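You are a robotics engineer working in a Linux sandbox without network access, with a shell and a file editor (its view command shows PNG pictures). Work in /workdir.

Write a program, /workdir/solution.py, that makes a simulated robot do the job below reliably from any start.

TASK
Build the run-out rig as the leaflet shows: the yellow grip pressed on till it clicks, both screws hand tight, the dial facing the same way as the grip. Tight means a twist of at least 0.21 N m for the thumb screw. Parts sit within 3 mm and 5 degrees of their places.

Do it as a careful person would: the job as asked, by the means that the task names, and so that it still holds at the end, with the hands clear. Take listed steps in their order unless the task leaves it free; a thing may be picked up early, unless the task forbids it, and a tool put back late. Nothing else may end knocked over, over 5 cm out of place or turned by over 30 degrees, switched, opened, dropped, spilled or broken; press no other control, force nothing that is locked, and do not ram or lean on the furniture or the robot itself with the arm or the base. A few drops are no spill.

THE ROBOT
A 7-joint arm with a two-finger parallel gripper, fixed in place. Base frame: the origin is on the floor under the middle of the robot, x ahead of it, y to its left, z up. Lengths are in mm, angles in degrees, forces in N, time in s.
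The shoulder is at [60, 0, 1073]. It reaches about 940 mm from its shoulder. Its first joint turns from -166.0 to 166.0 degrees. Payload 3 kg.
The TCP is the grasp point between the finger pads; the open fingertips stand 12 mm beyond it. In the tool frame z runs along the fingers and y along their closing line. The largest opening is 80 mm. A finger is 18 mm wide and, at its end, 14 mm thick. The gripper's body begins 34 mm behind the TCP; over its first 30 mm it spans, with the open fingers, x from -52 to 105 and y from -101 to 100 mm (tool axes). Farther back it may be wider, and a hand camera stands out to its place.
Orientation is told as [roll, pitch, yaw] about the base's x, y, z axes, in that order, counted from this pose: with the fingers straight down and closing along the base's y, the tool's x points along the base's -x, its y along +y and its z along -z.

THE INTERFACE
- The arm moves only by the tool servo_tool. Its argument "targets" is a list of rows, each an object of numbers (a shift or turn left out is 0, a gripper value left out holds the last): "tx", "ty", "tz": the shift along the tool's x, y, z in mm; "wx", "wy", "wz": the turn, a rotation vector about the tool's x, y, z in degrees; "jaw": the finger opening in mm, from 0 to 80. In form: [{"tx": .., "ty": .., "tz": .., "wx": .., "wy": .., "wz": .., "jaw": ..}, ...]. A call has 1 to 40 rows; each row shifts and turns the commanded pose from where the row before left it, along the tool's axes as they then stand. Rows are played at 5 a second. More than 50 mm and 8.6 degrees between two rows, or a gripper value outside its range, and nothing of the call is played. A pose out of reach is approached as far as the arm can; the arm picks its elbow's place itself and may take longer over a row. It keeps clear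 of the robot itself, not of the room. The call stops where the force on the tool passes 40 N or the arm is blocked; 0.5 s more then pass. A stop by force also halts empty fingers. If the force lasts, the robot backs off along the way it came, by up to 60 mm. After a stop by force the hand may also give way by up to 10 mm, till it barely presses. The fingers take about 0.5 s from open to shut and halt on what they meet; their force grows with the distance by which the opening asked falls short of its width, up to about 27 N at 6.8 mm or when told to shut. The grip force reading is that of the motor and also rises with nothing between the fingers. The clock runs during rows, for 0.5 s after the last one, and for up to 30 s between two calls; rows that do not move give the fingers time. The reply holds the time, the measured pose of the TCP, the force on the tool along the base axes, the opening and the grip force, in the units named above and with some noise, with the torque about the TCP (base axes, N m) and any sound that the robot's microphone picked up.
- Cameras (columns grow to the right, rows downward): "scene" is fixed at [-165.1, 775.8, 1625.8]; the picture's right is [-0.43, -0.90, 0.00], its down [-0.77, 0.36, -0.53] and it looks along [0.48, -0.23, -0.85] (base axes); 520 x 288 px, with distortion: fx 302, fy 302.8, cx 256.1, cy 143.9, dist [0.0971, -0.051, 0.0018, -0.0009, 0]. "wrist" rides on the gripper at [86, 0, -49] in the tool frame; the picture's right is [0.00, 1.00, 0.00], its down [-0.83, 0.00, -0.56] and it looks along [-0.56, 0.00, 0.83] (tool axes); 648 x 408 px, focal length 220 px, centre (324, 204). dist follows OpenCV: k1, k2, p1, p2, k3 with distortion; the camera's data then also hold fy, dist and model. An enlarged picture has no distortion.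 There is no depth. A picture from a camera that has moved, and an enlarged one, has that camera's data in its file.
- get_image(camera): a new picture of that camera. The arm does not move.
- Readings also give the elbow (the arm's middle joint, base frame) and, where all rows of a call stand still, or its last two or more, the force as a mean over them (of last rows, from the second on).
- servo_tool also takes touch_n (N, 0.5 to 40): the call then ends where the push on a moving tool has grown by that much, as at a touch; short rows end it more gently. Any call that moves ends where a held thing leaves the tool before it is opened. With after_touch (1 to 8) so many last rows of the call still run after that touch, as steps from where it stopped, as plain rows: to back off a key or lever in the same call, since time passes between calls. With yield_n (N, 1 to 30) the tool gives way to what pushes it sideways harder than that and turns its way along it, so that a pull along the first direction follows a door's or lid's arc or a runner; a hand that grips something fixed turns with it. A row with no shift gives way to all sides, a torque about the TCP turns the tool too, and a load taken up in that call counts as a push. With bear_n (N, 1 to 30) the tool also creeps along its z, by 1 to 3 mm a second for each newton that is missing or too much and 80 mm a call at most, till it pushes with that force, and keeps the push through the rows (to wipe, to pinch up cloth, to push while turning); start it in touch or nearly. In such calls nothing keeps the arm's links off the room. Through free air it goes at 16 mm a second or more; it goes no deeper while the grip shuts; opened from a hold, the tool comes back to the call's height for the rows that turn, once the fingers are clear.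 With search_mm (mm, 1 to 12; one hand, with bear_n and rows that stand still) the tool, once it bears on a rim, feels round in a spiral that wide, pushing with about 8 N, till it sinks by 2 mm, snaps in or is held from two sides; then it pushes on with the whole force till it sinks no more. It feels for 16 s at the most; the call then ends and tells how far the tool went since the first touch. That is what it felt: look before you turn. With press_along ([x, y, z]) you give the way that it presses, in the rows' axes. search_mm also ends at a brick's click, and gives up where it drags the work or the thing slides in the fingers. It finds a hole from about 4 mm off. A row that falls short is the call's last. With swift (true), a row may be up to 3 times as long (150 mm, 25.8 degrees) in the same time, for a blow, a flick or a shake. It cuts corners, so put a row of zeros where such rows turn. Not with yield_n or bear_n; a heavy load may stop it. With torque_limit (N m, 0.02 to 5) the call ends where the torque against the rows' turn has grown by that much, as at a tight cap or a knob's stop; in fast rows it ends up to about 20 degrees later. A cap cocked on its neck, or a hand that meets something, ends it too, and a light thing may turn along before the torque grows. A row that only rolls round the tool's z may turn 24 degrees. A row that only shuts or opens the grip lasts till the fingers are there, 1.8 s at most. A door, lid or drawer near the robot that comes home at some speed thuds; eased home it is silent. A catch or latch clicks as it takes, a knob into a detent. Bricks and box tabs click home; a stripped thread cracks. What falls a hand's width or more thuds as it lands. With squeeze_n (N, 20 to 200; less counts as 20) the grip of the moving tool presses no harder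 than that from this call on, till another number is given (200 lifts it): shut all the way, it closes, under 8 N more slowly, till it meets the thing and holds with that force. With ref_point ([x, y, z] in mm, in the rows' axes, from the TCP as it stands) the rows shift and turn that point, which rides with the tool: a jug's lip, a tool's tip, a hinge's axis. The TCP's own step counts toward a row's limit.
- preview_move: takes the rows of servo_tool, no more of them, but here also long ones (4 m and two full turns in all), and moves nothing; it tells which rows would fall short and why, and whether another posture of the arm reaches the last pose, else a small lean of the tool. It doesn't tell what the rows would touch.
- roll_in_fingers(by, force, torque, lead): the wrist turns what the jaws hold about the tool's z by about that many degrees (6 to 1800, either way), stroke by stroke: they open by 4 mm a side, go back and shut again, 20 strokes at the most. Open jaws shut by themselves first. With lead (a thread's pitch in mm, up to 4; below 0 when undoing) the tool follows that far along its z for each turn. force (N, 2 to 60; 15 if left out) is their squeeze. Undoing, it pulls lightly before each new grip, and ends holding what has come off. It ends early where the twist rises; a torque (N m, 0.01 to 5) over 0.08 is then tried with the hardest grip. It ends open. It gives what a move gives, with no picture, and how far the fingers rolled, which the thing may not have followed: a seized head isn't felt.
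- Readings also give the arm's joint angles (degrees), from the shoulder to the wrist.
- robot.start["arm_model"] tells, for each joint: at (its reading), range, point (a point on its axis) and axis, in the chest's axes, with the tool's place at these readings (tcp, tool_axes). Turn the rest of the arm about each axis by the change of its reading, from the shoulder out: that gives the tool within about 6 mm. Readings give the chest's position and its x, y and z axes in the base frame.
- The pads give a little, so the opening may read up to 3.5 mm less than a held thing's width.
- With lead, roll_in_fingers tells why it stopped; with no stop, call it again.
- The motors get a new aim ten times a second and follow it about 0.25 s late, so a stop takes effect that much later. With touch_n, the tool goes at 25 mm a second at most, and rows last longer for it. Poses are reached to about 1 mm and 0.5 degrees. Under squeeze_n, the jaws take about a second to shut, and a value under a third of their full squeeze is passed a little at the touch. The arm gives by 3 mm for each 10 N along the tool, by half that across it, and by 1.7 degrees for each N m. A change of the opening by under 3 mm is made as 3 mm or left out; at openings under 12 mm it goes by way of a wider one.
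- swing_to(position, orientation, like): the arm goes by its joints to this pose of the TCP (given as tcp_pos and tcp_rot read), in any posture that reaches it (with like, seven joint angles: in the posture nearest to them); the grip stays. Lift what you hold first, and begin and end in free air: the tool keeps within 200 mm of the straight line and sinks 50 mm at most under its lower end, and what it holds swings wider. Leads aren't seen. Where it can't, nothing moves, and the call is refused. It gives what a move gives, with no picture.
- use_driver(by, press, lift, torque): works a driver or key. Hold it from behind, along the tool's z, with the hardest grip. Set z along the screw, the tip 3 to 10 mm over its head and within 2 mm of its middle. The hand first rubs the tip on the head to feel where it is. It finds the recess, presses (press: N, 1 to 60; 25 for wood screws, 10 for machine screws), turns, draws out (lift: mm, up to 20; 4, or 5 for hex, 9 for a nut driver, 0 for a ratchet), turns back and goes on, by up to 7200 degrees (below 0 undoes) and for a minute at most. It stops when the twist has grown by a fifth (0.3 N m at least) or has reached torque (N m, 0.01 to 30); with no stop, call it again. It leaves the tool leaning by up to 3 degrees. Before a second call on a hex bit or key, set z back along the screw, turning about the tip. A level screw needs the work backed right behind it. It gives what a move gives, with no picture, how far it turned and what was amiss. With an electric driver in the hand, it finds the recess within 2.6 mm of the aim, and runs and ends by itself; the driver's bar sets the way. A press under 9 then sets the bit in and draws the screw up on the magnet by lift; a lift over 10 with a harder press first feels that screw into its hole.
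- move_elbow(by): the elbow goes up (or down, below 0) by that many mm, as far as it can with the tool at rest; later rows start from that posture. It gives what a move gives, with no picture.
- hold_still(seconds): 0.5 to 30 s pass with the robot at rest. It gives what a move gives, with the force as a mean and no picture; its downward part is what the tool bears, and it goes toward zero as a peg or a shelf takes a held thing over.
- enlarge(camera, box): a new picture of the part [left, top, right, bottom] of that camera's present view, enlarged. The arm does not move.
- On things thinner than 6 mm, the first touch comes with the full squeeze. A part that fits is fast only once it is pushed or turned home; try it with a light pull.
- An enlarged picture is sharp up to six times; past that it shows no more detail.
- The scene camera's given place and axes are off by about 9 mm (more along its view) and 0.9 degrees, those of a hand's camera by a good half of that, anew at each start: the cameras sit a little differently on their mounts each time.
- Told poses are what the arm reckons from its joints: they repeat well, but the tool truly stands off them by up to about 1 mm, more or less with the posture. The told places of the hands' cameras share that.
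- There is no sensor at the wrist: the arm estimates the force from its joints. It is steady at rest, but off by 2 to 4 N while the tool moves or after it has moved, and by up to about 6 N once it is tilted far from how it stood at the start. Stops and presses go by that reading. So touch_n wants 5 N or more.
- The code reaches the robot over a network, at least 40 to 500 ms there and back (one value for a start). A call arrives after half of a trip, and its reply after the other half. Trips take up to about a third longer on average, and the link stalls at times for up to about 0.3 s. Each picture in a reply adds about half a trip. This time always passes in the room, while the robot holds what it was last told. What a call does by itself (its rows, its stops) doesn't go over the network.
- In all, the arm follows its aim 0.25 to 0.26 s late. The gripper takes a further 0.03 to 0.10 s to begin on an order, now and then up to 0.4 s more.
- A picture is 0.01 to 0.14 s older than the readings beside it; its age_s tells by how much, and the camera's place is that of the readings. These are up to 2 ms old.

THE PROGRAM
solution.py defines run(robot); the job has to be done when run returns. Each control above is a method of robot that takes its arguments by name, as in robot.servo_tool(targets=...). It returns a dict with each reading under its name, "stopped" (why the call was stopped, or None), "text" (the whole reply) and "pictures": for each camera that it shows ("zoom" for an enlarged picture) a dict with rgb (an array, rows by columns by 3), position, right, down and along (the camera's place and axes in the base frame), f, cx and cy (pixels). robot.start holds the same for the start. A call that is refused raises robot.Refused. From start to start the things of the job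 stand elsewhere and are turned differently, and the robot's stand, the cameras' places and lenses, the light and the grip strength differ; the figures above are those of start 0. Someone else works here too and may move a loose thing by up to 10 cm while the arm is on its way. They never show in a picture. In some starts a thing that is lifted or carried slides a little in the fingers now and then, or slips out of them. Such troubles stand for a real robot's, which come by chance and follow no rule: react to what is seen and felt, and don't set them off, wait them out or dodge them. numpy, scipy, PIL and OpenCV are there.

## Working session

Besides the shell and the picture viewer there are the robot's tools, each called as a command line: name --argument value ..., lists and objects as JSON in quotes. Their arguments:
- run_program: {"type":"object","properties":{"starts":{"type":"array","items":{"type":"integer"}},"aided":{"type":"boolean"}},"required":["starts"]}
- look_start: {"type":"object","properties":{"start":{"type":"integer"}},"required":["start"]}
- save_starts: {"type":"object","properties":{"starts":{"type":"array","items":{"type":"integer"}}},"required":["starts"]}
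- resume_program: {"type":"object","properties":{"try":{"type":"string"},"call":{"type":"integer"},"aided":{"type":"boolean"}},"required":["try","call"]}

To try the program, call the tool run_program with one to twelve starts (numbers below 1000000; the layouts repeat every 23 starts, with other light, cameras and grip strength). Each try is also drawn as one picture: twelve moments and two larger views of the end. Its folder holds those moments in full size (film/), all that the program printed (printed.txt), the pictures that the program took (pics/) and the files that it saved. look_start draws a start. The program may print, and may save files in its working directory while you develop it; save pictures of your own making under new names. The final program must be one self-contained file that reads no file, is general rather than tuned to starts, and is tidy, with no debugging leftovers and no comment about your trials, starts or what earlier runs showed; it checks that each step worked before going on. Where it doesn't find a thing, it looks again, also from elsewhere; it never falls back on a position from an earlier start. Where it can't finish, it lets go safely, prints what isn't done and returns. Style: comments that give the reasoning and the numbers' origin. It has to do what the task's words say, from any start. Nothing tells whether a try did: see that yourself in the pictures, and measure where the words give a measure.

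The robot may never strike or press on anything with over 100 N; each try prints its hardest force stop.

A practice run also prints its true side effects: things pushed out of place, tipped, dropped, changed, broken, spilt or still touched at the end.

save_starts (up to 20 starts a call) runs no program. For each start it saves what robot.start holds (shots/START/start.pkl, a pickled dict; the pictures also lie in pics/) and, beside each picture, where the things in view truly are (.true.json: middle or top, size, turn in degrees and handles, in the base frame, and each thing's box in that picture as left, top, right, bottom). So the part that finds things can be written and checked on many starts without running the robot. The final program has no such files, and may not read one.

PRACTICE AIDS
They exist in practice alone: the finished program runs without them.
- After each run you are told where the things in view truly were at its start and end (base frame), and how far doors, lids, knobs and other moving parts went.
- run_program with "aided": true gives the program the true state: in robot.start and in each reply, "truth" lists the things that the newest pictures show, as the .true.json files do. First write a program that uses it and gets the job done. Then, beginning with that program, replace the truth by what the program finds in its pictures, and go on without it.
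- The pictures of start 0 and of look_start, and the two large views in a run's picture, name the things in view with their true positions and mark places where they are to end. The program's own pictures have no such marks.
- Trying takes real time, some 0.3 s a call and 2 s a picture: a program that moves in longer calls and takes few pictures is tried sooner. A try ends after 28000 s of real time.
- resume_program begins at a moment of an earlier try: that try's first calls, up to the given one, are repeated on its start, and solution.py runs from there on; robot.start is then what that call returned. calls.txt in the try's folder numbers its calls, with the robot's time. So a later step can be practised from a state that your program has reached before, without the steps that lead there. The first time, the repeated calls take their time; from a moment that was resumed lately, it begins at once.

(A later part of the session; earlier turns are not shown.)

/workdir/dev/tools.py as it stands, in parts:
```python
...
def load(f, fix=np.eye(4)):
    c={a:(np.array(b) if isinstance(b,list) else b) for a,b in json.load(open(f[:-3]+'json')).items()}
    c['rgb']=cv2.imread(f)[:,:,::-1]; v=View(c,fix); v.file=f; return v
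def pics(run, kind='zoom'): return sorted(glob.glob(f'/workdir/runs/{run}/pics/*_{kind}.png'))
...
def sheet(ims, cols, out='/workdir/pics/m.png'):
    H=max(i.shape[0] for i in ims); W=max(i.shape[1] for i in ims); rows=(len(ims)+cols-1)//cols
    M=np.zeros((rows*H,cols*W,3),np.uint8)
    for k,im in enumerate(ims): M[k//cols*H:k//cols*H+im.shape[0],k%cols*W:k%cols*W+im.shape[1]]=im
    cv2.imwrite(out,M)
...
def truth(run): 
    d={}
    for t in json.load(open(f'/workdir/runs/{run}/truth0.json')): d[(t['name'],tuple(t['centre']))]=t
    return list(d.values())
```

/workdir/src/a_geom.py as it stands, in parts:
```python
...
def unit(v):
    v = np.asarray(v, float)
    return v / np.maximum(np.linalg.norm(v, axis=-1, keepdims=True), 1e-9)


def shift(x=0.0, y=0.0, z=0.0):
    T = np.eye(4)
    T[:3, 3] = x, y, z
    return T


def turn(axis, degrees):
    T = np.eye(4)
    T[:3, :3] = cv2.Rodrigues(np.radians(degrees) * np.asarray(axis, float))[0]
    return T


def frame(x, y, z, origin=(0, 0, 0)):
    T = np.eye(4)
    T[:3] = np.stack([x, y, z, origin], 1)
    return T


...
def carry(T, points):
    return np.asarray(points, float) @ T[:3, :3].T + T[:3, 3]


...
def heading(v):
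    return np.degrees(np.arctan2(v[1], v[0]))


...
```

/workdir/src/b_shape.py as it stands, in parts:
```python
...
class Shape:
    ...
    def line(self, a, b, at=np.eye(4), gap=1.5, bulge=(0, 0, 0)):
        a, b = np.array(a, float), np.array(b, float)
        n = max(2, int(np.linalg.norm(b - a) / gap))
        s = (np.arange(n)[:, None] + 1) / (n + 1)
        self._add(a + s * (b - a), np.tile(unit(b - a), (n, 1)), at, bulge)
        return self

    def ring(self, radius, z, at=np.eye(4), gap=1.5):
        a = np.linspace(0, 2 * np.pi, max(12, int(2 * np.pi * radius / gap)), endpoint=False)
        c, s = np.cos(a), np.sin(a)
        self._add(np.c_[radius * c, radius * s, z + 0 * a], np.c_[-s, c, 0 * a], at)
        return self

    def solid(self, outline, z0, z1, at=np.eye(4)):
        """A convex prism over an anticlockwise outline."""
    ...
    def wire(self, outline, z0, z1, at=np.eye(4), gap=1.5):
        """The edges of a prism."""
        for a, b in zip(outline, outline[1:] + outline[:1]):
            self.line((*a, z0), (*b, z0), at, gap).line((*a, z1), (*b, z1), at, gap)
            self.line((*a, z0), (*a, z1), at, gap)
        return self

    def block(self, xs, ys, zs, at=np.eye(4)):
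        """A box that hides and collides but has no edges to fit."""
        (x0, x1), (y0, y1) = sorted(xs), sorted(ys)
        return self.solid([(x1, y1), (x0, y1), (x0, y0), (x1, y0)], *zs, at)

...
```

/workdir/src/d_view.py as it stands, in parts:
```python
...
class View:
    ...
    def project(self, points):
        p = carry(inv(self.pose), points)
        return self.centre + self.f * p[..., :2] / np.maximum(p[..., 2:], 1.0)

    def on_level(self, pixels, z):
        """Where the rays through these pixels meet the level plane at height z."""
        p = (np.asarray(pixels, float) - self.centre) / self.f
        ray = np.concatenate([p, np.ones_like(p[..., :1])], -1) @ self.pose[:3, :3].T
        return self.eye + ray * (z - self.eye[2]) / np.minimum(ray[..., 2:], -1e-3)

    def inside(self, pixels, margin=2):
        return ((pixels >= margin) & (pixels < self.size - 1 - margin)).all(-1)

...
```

View /workdir/pics/m.png

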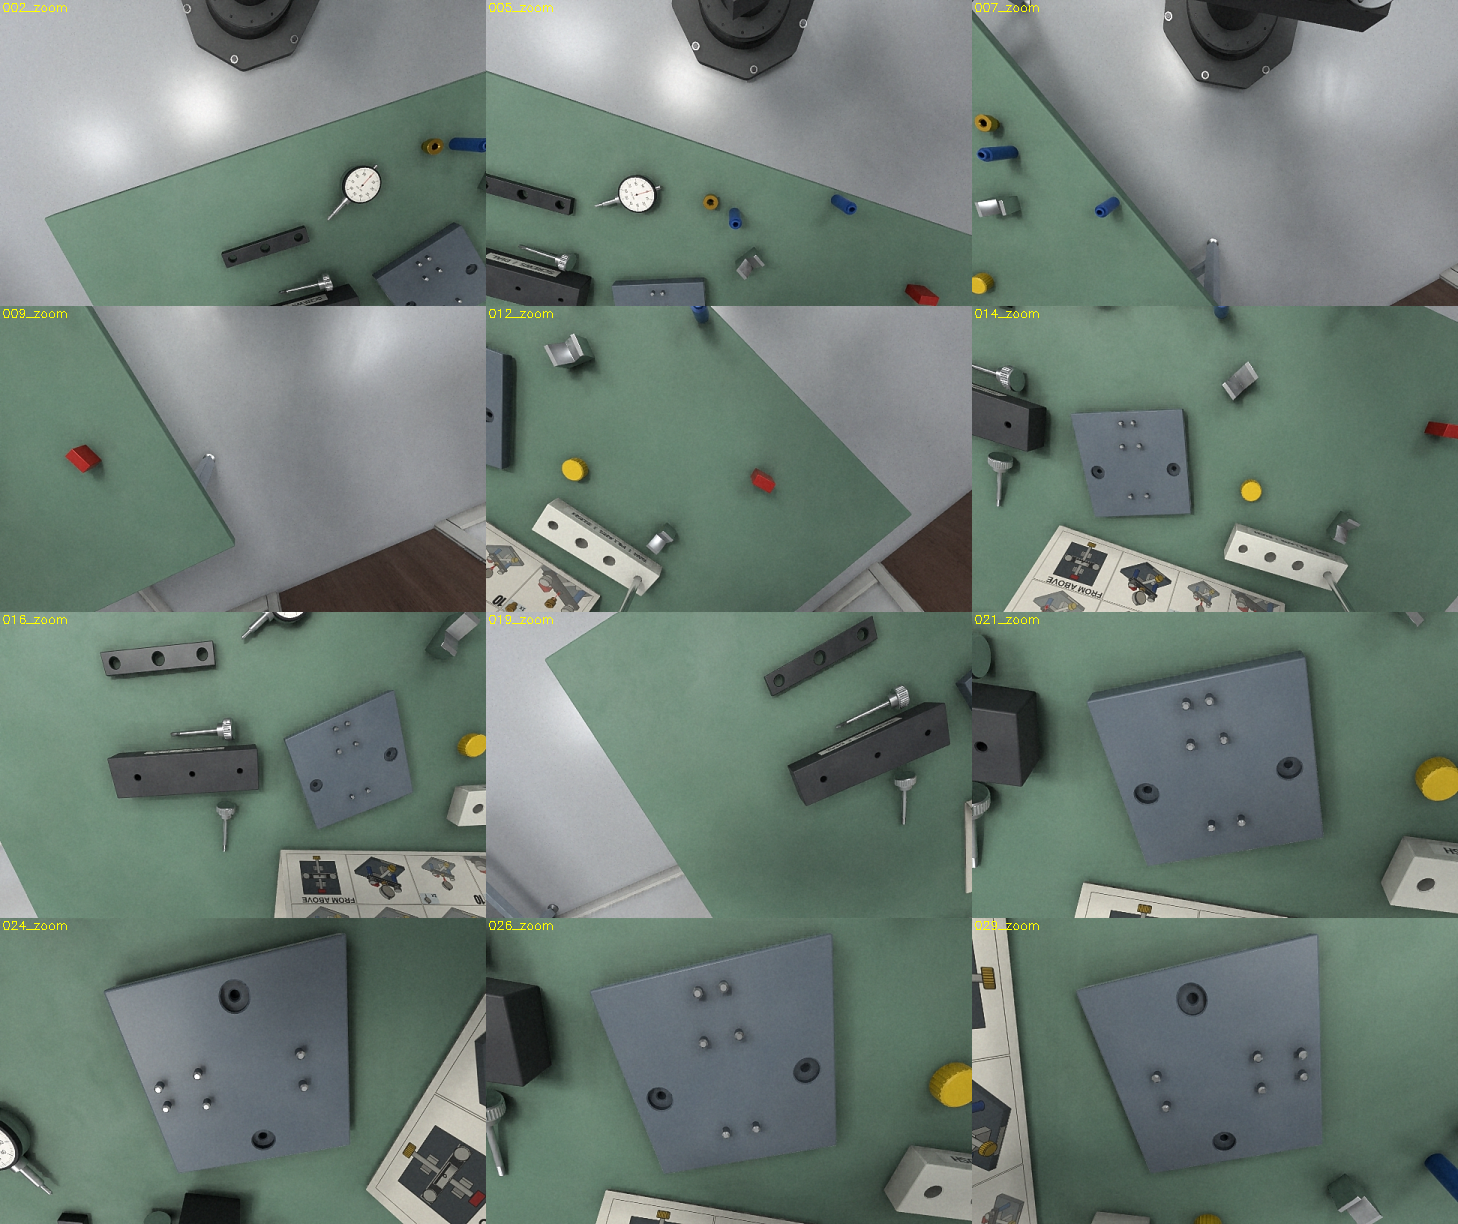

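View /workdir/start0/pics/000_scene.png

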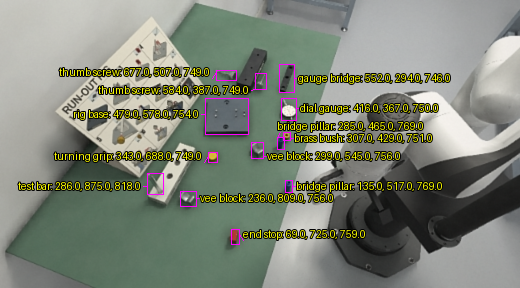

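```bash
cd /workdir && cat > /tmp/a.py <<'E'
exec(open('/workdir/dev/tools.py').read())
ims=[]
for r in ['010_start1','010_start2','010_start4','010_start5','011_start11','011_start15']:
    ims.append(cv2.imread(f'runs/{r}/pics/000_scene.png'))
sheet(ims,3)
fix,T,V=pickle.load(open('/tmp/V3.pkl','rb')); print({k:len(v) for k,v in V.items()})
p=pickle.load(open('shots/4/start.pkl','rb')); print(p['pictures']['scene'].keys()); 
for s in (0,4,11,26):
    p=pickle.load(open(f'shots/{s}/start.pkl','rb')); print(p['chest position'],p['tcp_pos'],p['tcp_rot'],p['joint angles'])
print(p['arm_model'])
print([ (t['name'],t['centre'],t['size'],t.get('yaw')) for t in json.load(open('shots/4/pics/000_scene.true.json'))] if os.path.exists('shots/4/pics/000_scene.true.json') else os.listdir('shots/4/pics'))
E
python3 /tmp/a.py
```

```text
{'base': 7, 'pins': 2, 'hole': 2, 'vee': 3, 'stop': 2, 'bridge': 2, 'grip': 2, 'pillar': 2, 'bush': 2, 'dial': 3, 'screw': 2, 'bar': 2, 'pblock': 1, 'dblock': 1, 'leaflet': 2}
dict_keys(['position', 'right', 'down', 'along', 'f', 'cx', 'cy', 'fy', 'dist', 'model', 'age_s', 'rgb'])
[0.1, -0.0, 1073.1] [-0.8, 468.1, 997.2] [0.0, 0.0, 0.0] [34.2, -15.5, 62.3, 138.3, 17.9, 50.5, 84.0]
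[0.1, 0.0, 1073.0] [-75.6, 460.4, 1002.8] [0.0, 0.0, 0.0] [53.6, -10.5, 52.1, 136.8, 10.8, 50.2, 98.3]
[-0.0, 0.1, 1073.1] [465.6, 213.9, 1088.5] [0.0, 0.0, 0.0] [26.7, -16.1, 1.0, 133.5, 0.3, 62.5, 27.5]
[-0.1, -0.2, 1072.9] [445.4, 288.4, 1003.4] [0.0, -0.1, 0.0] [36.8, -6.3, 0.0, 136.7, -0.1, 49.6, 36.9]
{'at': [36.83, -6.33, 0.02, 136.71, -0.07, 49.56, 36.88], 'range': [[-164.0, 164.0], [-99.0, 99.0], [-164.0, 164.0], [6.0, 174.0], [-164.0, 164.0], [-33.0, 179.0], [-209.0, 119.0]], 'point': [[60.0, 0.0, 0.0], [60.0, 0.0, 0.0], [32.1, -20.9, 314.1], [97.7, 28.3, 323.2], [374.6, 235.7, 137.2], [374.6, 235.7, 137.2], [445.1, 288.6, 30.3]], 'axis': [[0.0, 0.0, 1.0], [-0.5994, 0.8004, 0.0], [-0.0882, -0.0661, 0.9939], [-0.5997, 0.8002, 0.0], [0.6096, 0.4567, -0.6479], [-0.6003, 0.7998, -0.0009], [0.0013, -0.0001, -1.0]], 'slides': [False, False, False, False, False, False, False], 'tcp': [445.2, 288.5, -69.7], 'tool_axes': [[-1.0, -0.0002, -0.0013], [-0.0002, 1.0, -0.0001], [0.0013, -0.0001, -1.0]]}Traceback (most recent call last):
  File "/tmp/a.py", line 11, in <module>
    print([ (t['name'],t['centre'],t['size'],t.get('yaw')) for t in json.load(open('shots/4/pics/000_scene.true.json'))] if os.path.exists('shots/4/pics/000_scene.true.json') else os.listdir('shots/4/pics'))
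             ~^^^^^^^^
TypeError: string indices must be integers, not 'str'
```

View /workdir/pics/m.png

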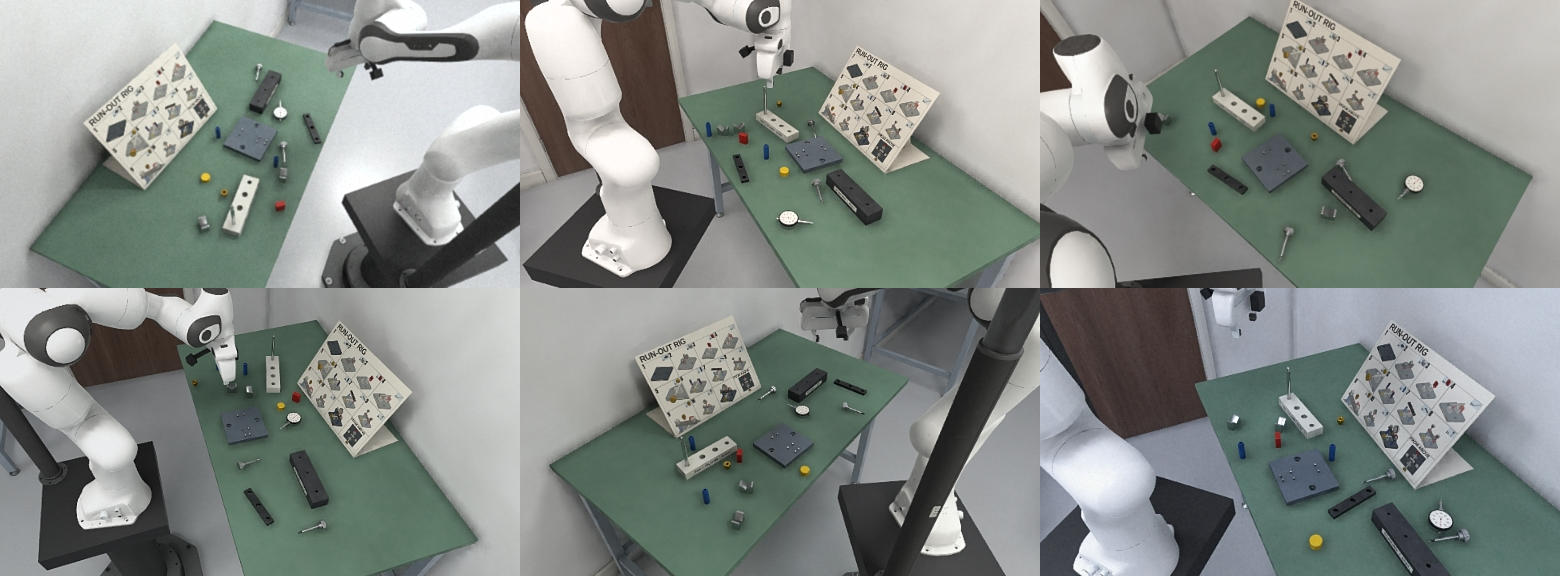

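```bash
cd /workdir && cat > /tmp/a.py <<'E'
exec(open('/workdir/dev/tools.py').read())
fix,T,V=pickle.load(open('/tmp/V3.pkl','rb'))
sheet([v.rgb[:,:,::-1] for v in V['leaflet']]+[v.rgb[:,:,::-1] for v in V['bar']+V['pblock']+V['dblock']],3)
d=json.load(open('shots/3/pics/000_scene.true.json')); print(d.keys() if isinstance(d,dict) else d)
for k,v in d.items():
    if isinstance(v,list) and isinstance(v[0],dict): print([(t['name'],t['centre'],t['size'],t.get('yaw')) for t in v if 'bar' in t['name'] or 'lea' in t['name'] or 'block' in t['name']])
E
python3 /tmp/a.py; cat runs/009_start3/*.txt | grep -i -m5 "leaflet"
```

```text
dict_keys(['time_s', 'things'])
[('vee block', [386.0, -58.0, 756.0], [40.0, 22.0, 33.0], -37.0), ('vee block', [323.0, 303.0, 756.0], [40.0, 22.0, 33.0], 165.0), ('test bar', [566.0, 369.0, 818.0], [12.0, 12.0, 148.0], -102.0), ('dial block', [537.0, -215.0, 761.0], [200.0, 56.0, 42.0], -90.0), ('leaflet', [800.0, 97.0, 873.0], [420.0, 193.0, 265.0], -95.0), ('pillar block', [551.0, 295.0, 755.0], [200.0, 56.0, 30.0], -102.0)]
```

View /workdir/pics/m.png

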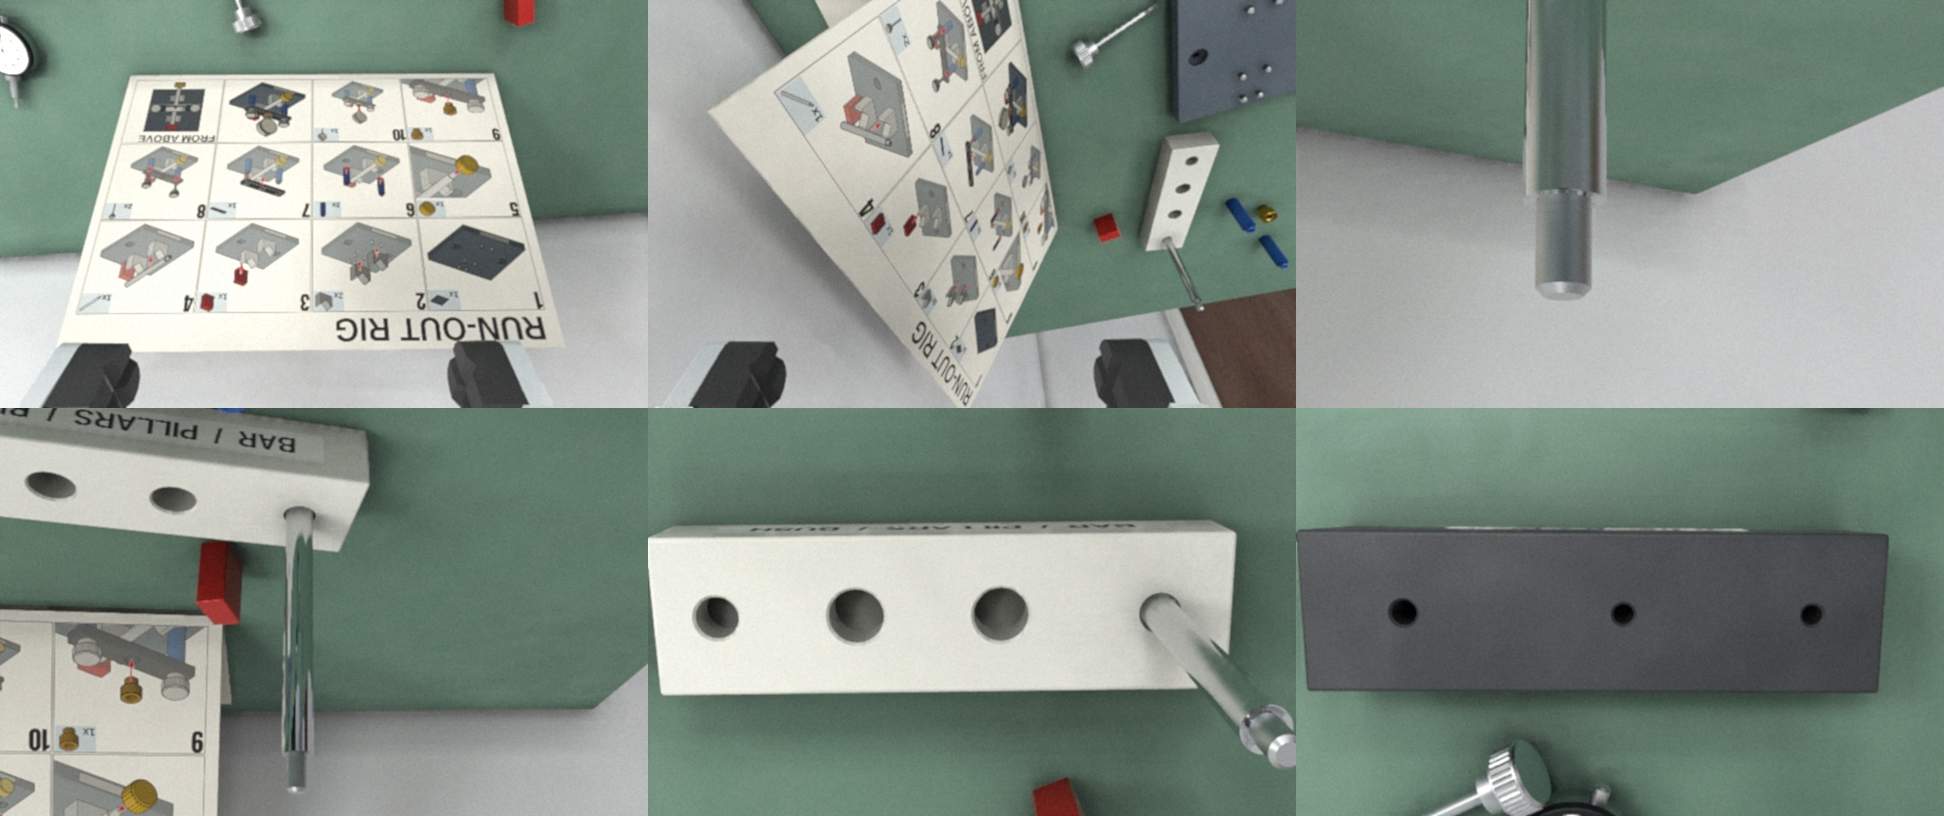

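```bash
cd /workdir && cat > /tmp/a.py <<'E'
exec(open('/workdir/dev/tools.py').read())
fix,T,V=pickle.load(open('/tmp/V3.pkl','rb'))
L=shift(800,97,740)@turn(Z,-95)
def tri(obs):
    A=np.zeros((3,3)); b=np.zeros(3)
    for v,px in obs:
        d=unit(v.on_level(np.array(px,float),0)-v.eye); M=np.eye(3)-np.outer(d,d); A+=M; b+=M@v.eye
    return carry(inv(L),np.linalg.solve(A,b))
a,b=V['leaflet']
print(tri([(a,(57,347)),(b,(709-648,110))]),tri([(a,(565,347)),(b,(972-648,408))]),tri([(a,(493,73)),(b,(1058-648,232))]))
print(carry(inv(L),a.on_level(np.array([(131,75),(493,73.)]),743)))
for s in list(range(18)):
    d=json.load(open(f'shots/{s}/pics/000_scene.true.json'))['things']; n={t['name']:t for t in d}
    print(s,[ (k,n[k]['centre'][:2],n[k]['yaw']) for k in ('rig base','leaflet') if k in n], round(np.hypot(n['rig base']['centre'][0]-60,n['rig base']['centre'][1])), round((n['rig base']['yaw']-90-heading(np.array(n['rig base']['centre'])-[60,0,0])+180)%360-180))
E
python3 /tmp/a.py
```

```text
[210.01  55.68 261.9 ] [-207.7    45.83  262.5 ] [-206.46  -99.96   13.91]
[[ 211.58  -95.52    3.  ]
 [-210.23  -98.71    3.  ]]
0 [('rig base', [479.0, 578.0], 156.0)] 714 12
1 [('rig base', [486.0, 433.0], 132.0)] 607 -3
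2 [('rig base', [406.0, 513.0], 131.0), ('leaflet', [580.0, 707.0], -47.0)] 619 -15
3 [('rig base', [474.0, 87.0], 1.0), ('leaflet', [800.0, 97.0], -95.0)] 423 -101
4 [('rig base', [215.0, 526.0], -146.0)] 548 50
5 [('rig base', [500.0, 183.0], 178.0)] 477 65
6 [('rig base', [395.0, 460.0], -135.0)] 569 81
7 [('rig base', [389.0, 421.0], -70.0)] 534 148
8 [('rig base', [368.0, 431.0], 63.0)] 530 -81
9 [('rig base', [444.0, 554.0], 31.0)] 674 -114
10 [('rig base', [527.0, 533.0], -142.0)] 709 79
11 [('rig base', [352.0, 370.0], 130.0)] 471 -12
12 [('rig base', [350.0, 463.0], -156.0)] 546 56
13 [('rig base', [428.0, 250.0], 0.0)] 445 -124
14 [('rig base', [573.0, 415.0], 44.0)] 660 -85
15 [('rig base', [310.0, 347.0], 131.0)] 428 -13
16 [('rig base', [595.0, 58.0], -6.0)] 538 -102
17 [('rig base', [586.0, 21.0], -62.0)] 526 -154
```

```bash
cd /workdir
cat > src/c_parts.py <<'E'


# ---------------------------------------------------------------- the kit

# Sizes were measured in calibrated close-ups of the parts.
TABLE = 740.0
PLATE = 20.0                    # top of the base plate above the table
POST_X, POST_Y = 55.0, -5.0     # the pillars' counterbores; the rig's front is the base's -y
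VEE_Y, STOP_Y = (31.0, -41.0), 61.0
BAR_HOLE = -75.0                # along the white block
FACING_FRONT = frame(X, Z, -Y)  # lays a part's z axis along -y


class Kind(Shape):
    """A sort of part.

    It looks the same after a turn by `period` degrees about its z axis (0: round). rests are
    the ways it can lie on a level surface, the usual one first. holds are the places for the
    fingers: (point between the pads, closing line, width, penalty).
    """

    def __init__(self, name, colour, period):
        super().__init__(name)
        self.colour, self.period, self.rests, self.holds = colour, period, [], []

    def lies(self, *turns):
        for T in turns:
            x, y, _ = carry(T, self.middle)
            self.rests.append(shift(-x, -y, -carry(T, self.corners)[:, 2].min()) @ T)
        return self

    def held(self, line, width, penalty, *points):
        self.holds += [(np.array(p, float), line, width, penalty) for p in points]
        return self


def make_base():
    kind = Kind("base", "slate", 360).box(150, 150, 2, PLATE, 1, gap=3).block((-70, 70), (-70, 70), (0, 2))
    for x in (-POST_X, POST_X):
        kind.ring(10.2, PLATE, shift(x, POST_Y)).ring(9.2, PLATE - 0.3, shift(x, POST_Y))
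    for (x, y), side in itertools.product([(12, VEE_Y[0]), (12, VEE_Y[1]), (8, STOP_Y)], (1, -1)):
        kind.rod(3, PLATE, 29, shift(side * x, y), rims=(0, 1.3))
    return kind.lies(UP)


def make_holder(name, colour, height, holes):
    kind = Kind(name, colour, 360).box(200, 56, 0, height, 1, gap=3)
    for x, radius in holes:
        kind.ring(radius, height, shift(x))
    return kind.lies(UP)


def make_leaflet():
    board = shift(y=-96.5, z=2) @ turn(X, 60)
    kind = Kind("leaflet", "white", 360).block((-210, 210), (0, 302), (-3, 0), board)
    corners = [(-210, 0, 0), (210, 0, 0), (210, 302, 0), (-210, 302, 0)]
    for a, b in zip(corners, corners[1:] + corners[:1]):
        kind.line(a, b, board, gap=5)
    return kind.block((-210, 210), (-92, 96.5), (0, 2)).lies(UP)


def make_vee():
    kind = Kind("vee block", "steel", 180)
    kind.wire([(-20, 0), (20, 0), (20, 33), (15, 33), (0, 18), (-15, 33), (-20, 33)], -11, 11, FACING_FRONT)
    for half in (UP, turn(Z, 180)):
        kind.solid([(0, 0), (20, 0), (20, 33), (15, 33), (0, 18)], -11, 11, half @ FACING_FRONT)
        kind.ring(3.6, 0, half @ shift(12))
    kind.held(X, 40, 0, (0, 0, 17), (0, 0, 22)).held(Y, 22, 0.3, (0, 0, 16))
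    return kind.lies(UP, turn(X, 90), turn(Y, 90), OVER)


def make_stop():
    kind = Kind("end stop", "red", 180).box(30, 16, 0, 38, 1).ring(3.6, 0, shift(8)).ring(3.6, 0, shift(-8))
    kind.held(X, 30, 0, (0, 0, 25), (0, 7, 20), (0, -7, 20)).held(Y, 16, 0.3, (0, 0, 25))
    return kind.lies(UP, turn(X, 90), turn(Y, 90), OVER)


def make_bar():
    kind = Kind("test bar", "steel", 0).rod(6, 0, 134, rims=(0.8, 0.5)).rod(4, 134, 148, rims=(None, 1.2))
    kind.held(Y, 12, 0, *[(x, 0, 60) for x in (0, 4, -4, 8, -8)]).held(Y, 12, 0.5, (0, 0, 70), (0, 0, 50))
    return kind.lies(turn(Y, 90))


def make_grip():
    kind = Kind("grip", "yellow", 0).rod(15.2, 0, 18, rims=(1.2, 1.2)).ring(4.5, 0)
    kind.held(Y, 30, 0, (0, 0, 9), (0, 0, 14), *[(x, 0, z) for x in (-4, 0, 4) for z in (12, 17)])
    return kind.lies(UP, OVER, turn(Y, 90))


def make_pillar():
    kind = Kind("pillar", "blue", 0).rod(9, 0, 53, rims=(1, 0.5)).rod(6, 53, 59, rims=(0, 1)).ring(3.8, 59)
    kind.held(Y, 18, 0, (0, 0, 42), (6, 0, 38), (-6, 0, 38)).held(Z, 59, 1, (5, 0, 29.5), (-5, 0, 29.5))
    return kind.lies(UP, turn(Y, 90), OVER)


def make_bridge():
    kind = Kind("bridge", "black", 180).box(140, 26, 0, 12, 0.8, gap=2)
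    for (x, radius), z in itertools.product([(-POST_X, 7.1), (0, 8.1), (POST_X, 7.1)], (0, 12)):
        kind.ring(radius, z, shift(x))
    kind.held(Y, 26, 0, (0, 0, 14), (0, 0, 16)).held(Y, 26, 0.6, (25, 0, 14), (-25, 0, 14))
    kind.held(Z, 12, 0, (25, 3, 6), (25, -3, 6))
    return kind.lies(UP, turn(X, 90))


def make_screw():
    kind = Kind("thumb screw", "steel", 0).rod(2.9, 0, 69, rims=(0.5, 0)).rod(9.2, 69, 77)
    kind.rod(14.3, 77, 90, rims=(1.2, 1.2))
    kind.held(Y, 29, 0, *[(x, 0, z) for x in (-3, 0, 3) for z in (83, 87)])
    return kind.lies(turn(Y, 81.6), OVER)


def make_bush():
    kind = Kind("bush", "brass", 0).rod(7, 0, 11, rims=(0.8, 0)).rod(11, 11, 23, rims=(0.8, 0.8))
    kind.ring(5.7, 23).ring(4.1, 22.4).ring(4.1, 0)
    kind.held(Y, 22, 0, (0, 0, 20), (0, 0, 24), (0, 0, 7), (4, 0, 19), (-4, 0, 19))
    return kind.lies(UP, OVER, turn(Y, 90))


def make_dial():
    body = shift(z=71) @ FACING_FRONT
    kind = Kind("dial", "white", 360).rod(2, 0, 14, rims=(0.8, None)).rod(4, 14, 37, rims=(0.8, 0))
    kind.rod(7.5, 37, 46, rims=(0, None)).rod(4, 96, 106, rims=(None, 0.5))
    kind.rod(28, 4.5, 9.5, body, rims=(0, None)).ring(25.3, 10, body).rod(26.7, -10, 4.5, body, rims=(0, None))
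    kind.held(X, 55, 0, (0, -4, 73), (0, -7, 75)).held(X, 55, 0.5, (0, 4, 73)).held(Y, 20, 0.5, (0, 0, 80))
    return kind.lies(turn(X, -90), turn(X, 90))


UP, OVER = np.eye(4), turn(X, 180)
BASE, LEAFLET = make_base(), make_leaflet()
WHITE_BLOCK = make_holder("white block", "white", 30, [(BAR_HOLE, 7), (-20, 10), (30, 10), (78, 8)])
BLACK_BLOCK = make_holder("black block", "black", 42, [(-75, 4), (-10, 4), (65, 5)])
VEE, STOP, BAR, GRIP, PILLAR = make_vee(), make_stop(), make_bar(), make_grip(), make_pillar()
BRIDGE, SCREW, BUSH, DIAL = make_bridge(), make_screw(), make_bush(), make_dial()
E
cat >> dev/tools.py <<'E'
RUNS=[f'010_start{s}' for s in (0,1,2,26,4,5,6,7,8,32)]+[f'011_start{s}' for s in range(10,18)]
NAMES={'rig base':BASE,'vee block':VEE,'end stop':STOP,'test bar':BAR,'bridge pillar':PILLAR,'gauge bridge':BRIDGE,'brass bush':BUSH,'dial gauge':DIAL,'turning grip':GRIP,'thumb screw':SCREW,'dial block':BLACK_BLOCK,'pillar block':WHITE_BLOCK,'leaflet':LEAFLET}
def survey(run):
    log=json.load(open(f'/workdir/runs/{run}/log.json')); V=[load(f) for f in pics(run)]
    return [v for v,l in zip(V,log) if l[0]=='s'],[v for v,l in zip(V,log) if l[0]=='c']
E
cat > /tmp/a.py <<'E'
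exec(open('/workdir/dev/tools.py').read())
import collections
st=collections.defaultdict(list); tabs=[]
def logs(v): return np.log(cv2.GaussianBlur(v.rgb.astype(np.float32),(0,0),.9)+16)
for run in RUNS:
    S,C=survey(run); tr=truth(run)
    allp=np.concatenate([v.tones[::4,::4].reshape(-1,3) for v in S])
    g=allp[allp[:,1]>0.18]; tab=np.median(g,0); print(run,len(S),len(C),tab,np.percentile(g,[2,98],axis=0).T.ravel(),round(len(g)/len(allp),2),len(tr))
    for v in S:
        for t in tr:
            k=NAMES[t['name']]; c=np.array(t['centre'],float)
            if k is SCREW: continue
            r={BASE:50,VEE:8,STOP:5,BAR:1,PILLAR:3,BRIDGE:0,BUSH:4,DIAL:3,GRIP:7}.get(k,10)
            P=c+np.random.uniform(-1,1,(30,3))*[r,r,3]
            if k is BRIDGE: P=c+np.random.uniform(20,38,(30,1))*turn(Z,t['yaw'])[:3,0]
            px=v.project(P)
            if v.inside(px).all(): st[k.name].append(v.tones[px[:,1].astype(int),px[:,0].astype(int)]-tab)
for k,a in st.items(): a=np.concatenate(a); print(k,len(a),np.percentile(a,[3,15,50,85,97],axis=0).T.round(2).tolist())
E
python3 /tmp/a.py | sed 's/\([0-9]\.[0-9][0-9]\)[0-9]*/\1/g'
```

```text
010_start0 8 4 [ 4.84  0.24 -0.07] [ 4.43  5.04  0.2   0.27 -0.1  -0.05] 0.51 13
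010_start1 8 4 [ 4.76  0.24 -0.07] [ 4.34  5.04  0.19  0.26 -0.08 -0.04] 0.53 13
010_start2 8 4 [ 4.84  0.24 -0.07] [ 4.39  5.06  0.2   0.27 -0.09 -0.05] 0.54 16
010_start26 8 4 [ 4.83  0.24 -0.07] [ 4.41  5.1   0.2   0.26 -0.09 -0.05] 0.57 15
010_start4 8 4 [ 4.7   0.2  -0.05] [ 4.37  4.92  0.18  0.22 -0.06 -0.03] 0.53 14
010_start5 8 4 [ 4.89  0.25 -0.04] [ 4.42  5.22  0.2   0.28 -0.07 -0.02] 0.58 14
010_start6 8 4 [ 4.73  0.24 -0.15] [ 4.31  4.91  0.2   0.26 -0.16 -0.13] 0.58 14
010_start7 8 4 [ 4.77  0.23 -0.18] [ 4.38  4.95  0.2   0.25 -0.19 -0.16] 0.5 14
010_start8 8 4 [ 4.75  0.25 -0.04] [ 4.31  4.99  0.21  0.27 -0.06 -0.02] 0.55 14
010_start32 8 4 [ 4.87  0.23 -0.11] [ 4.51  5.06  0.2   0.25 -0.13 -0.08] 0.54 14
011_start10 8 4 [4.84 0.28 0.02] [ 4.43  5.01  0.23  0.3  -0.    0.04] 0.53 14
011_start11 8 4 [ 4.71  0.23 -0.12] [ 4.3   4.9   0.2   0.26 -0.14 -0.09] 0.59 14
011_start12 8 4 [ 4.89  0.28 -0.06] [ 4.49  5.11  0.23  0.31 -0.08 -0.04] 0.54 14
011_start13 8 4 [ 4.79  0.25 -0.05] [ 4.41  4.98  0.21  0.27 -0.07 -0.02] 0.58 14
011_start14 8 4 [ 4.69  0.23 -0.16] [ 4.29  4.97  0.19  0.25 -0.18 -0.14] 0.55 15
011_start15 8 4 [ 4.82  0.21 -0.19] [ 4.44  5.06  0.18  0.23 -0.2  -0.17] 0.52 14
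011_start16 8 4 [ 4.87  0.23 -0.13] [ 4.51  5.11  0.19  0.26 -0.15 -0.11] 0.51 14
011_start17 8 4 [ 4.88  0.26 -0.21] [ 4.49  5.12  0.22  0.28 -0.22 -0.19] 0.56 14
pillar 3060 [[-0.81, -0.65, -0.49, -0.28, -0.1], [-0.31, -0.27, -0.19, -0.15, -0.03], [-1.03, -0.98, -0.84, -0.44, -0.02]]
bridge 1290 [[-0.77, -0.66, -0.48, -0.19, 0.02], [-0.26, -0.24, -0.23, -0.22, -0.19], [0.01, 0.02, 0.03, 0.04, 0.06]]
bush 1800 [[-1.58, -0.95, -0.45, -0.15, -0.03], [-0.12, 0.01, 0.19, 0.27, 0.42], [0.02, 0.47, 1.01, 1.14, 1.21]]
dial 1770 [[-0.7, -0.1, 0.63, 0.73, 0.78], [-0.25, -0.24, -0.22, -0.21, -0.05], [-0.01, 0.07, 0.11, 0.13, 0.18]]
vee block 3240 [[-0.57, -0.33, -0.04, 0.29, 0.62], [-0.24, -0.23, -0.22, -0.06, 0.01], [-0.02, 0.01, 0.05, 0.07, 0.08]]
end stop 1770 [[-0.88, -0.76, -0.42, -0.24, -0.15], [-1.02, -0.98, -0.89, -0.61, -0.07], [0.08, 0.82, 1.14, 1.24, 1.3]]
grip 1500 [[-0.44, -0.0, 0.12, 0.24, 0.36], [0.19, 0.34, 0.49, 0.57, 0.6], [0.78, 1.14, 1.38, 1.48, 1.53]]
test bar 1320 [[-0.33, -0.23, 0.18, 0.39, 0.47], [-0.21, -0.2, -0.16, -0.0, 0.02], [-0.03, -0.01, 0.08, 0.12, 0.13]]
base 1080 [[-0.44, -0.14, -0.02, 0.05, 0.1], [-0.24, -0.23, -0.23, -0.22, -0.21], [-0.1, -0.09, -0.08, -0.07, -0.04]]
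black block 930 [[-0.83, -0.56, -0.42, -0.31, -0.22], [-0.26, -0.25, -0.24, -0.24, -0.22], [0.01, 0.02, 0.04, 0.05, 0.06]]
white block 990 [[-0.18, 0.5, 0.59, 0.66, 0.7], [-0.22, -0.21, -0.21, -0.2, -0.19], [0.11, 0.12, 0.12, 0.13, 0.14]]
leaflet 90 [[-0.47, -0.19, 0.52, 0.6, 0.65], [-0.33, -0.28, -0.21, -0.2, -0.2], [-0.42, -0.16, 0.11, 0.15, 0.15]]
```

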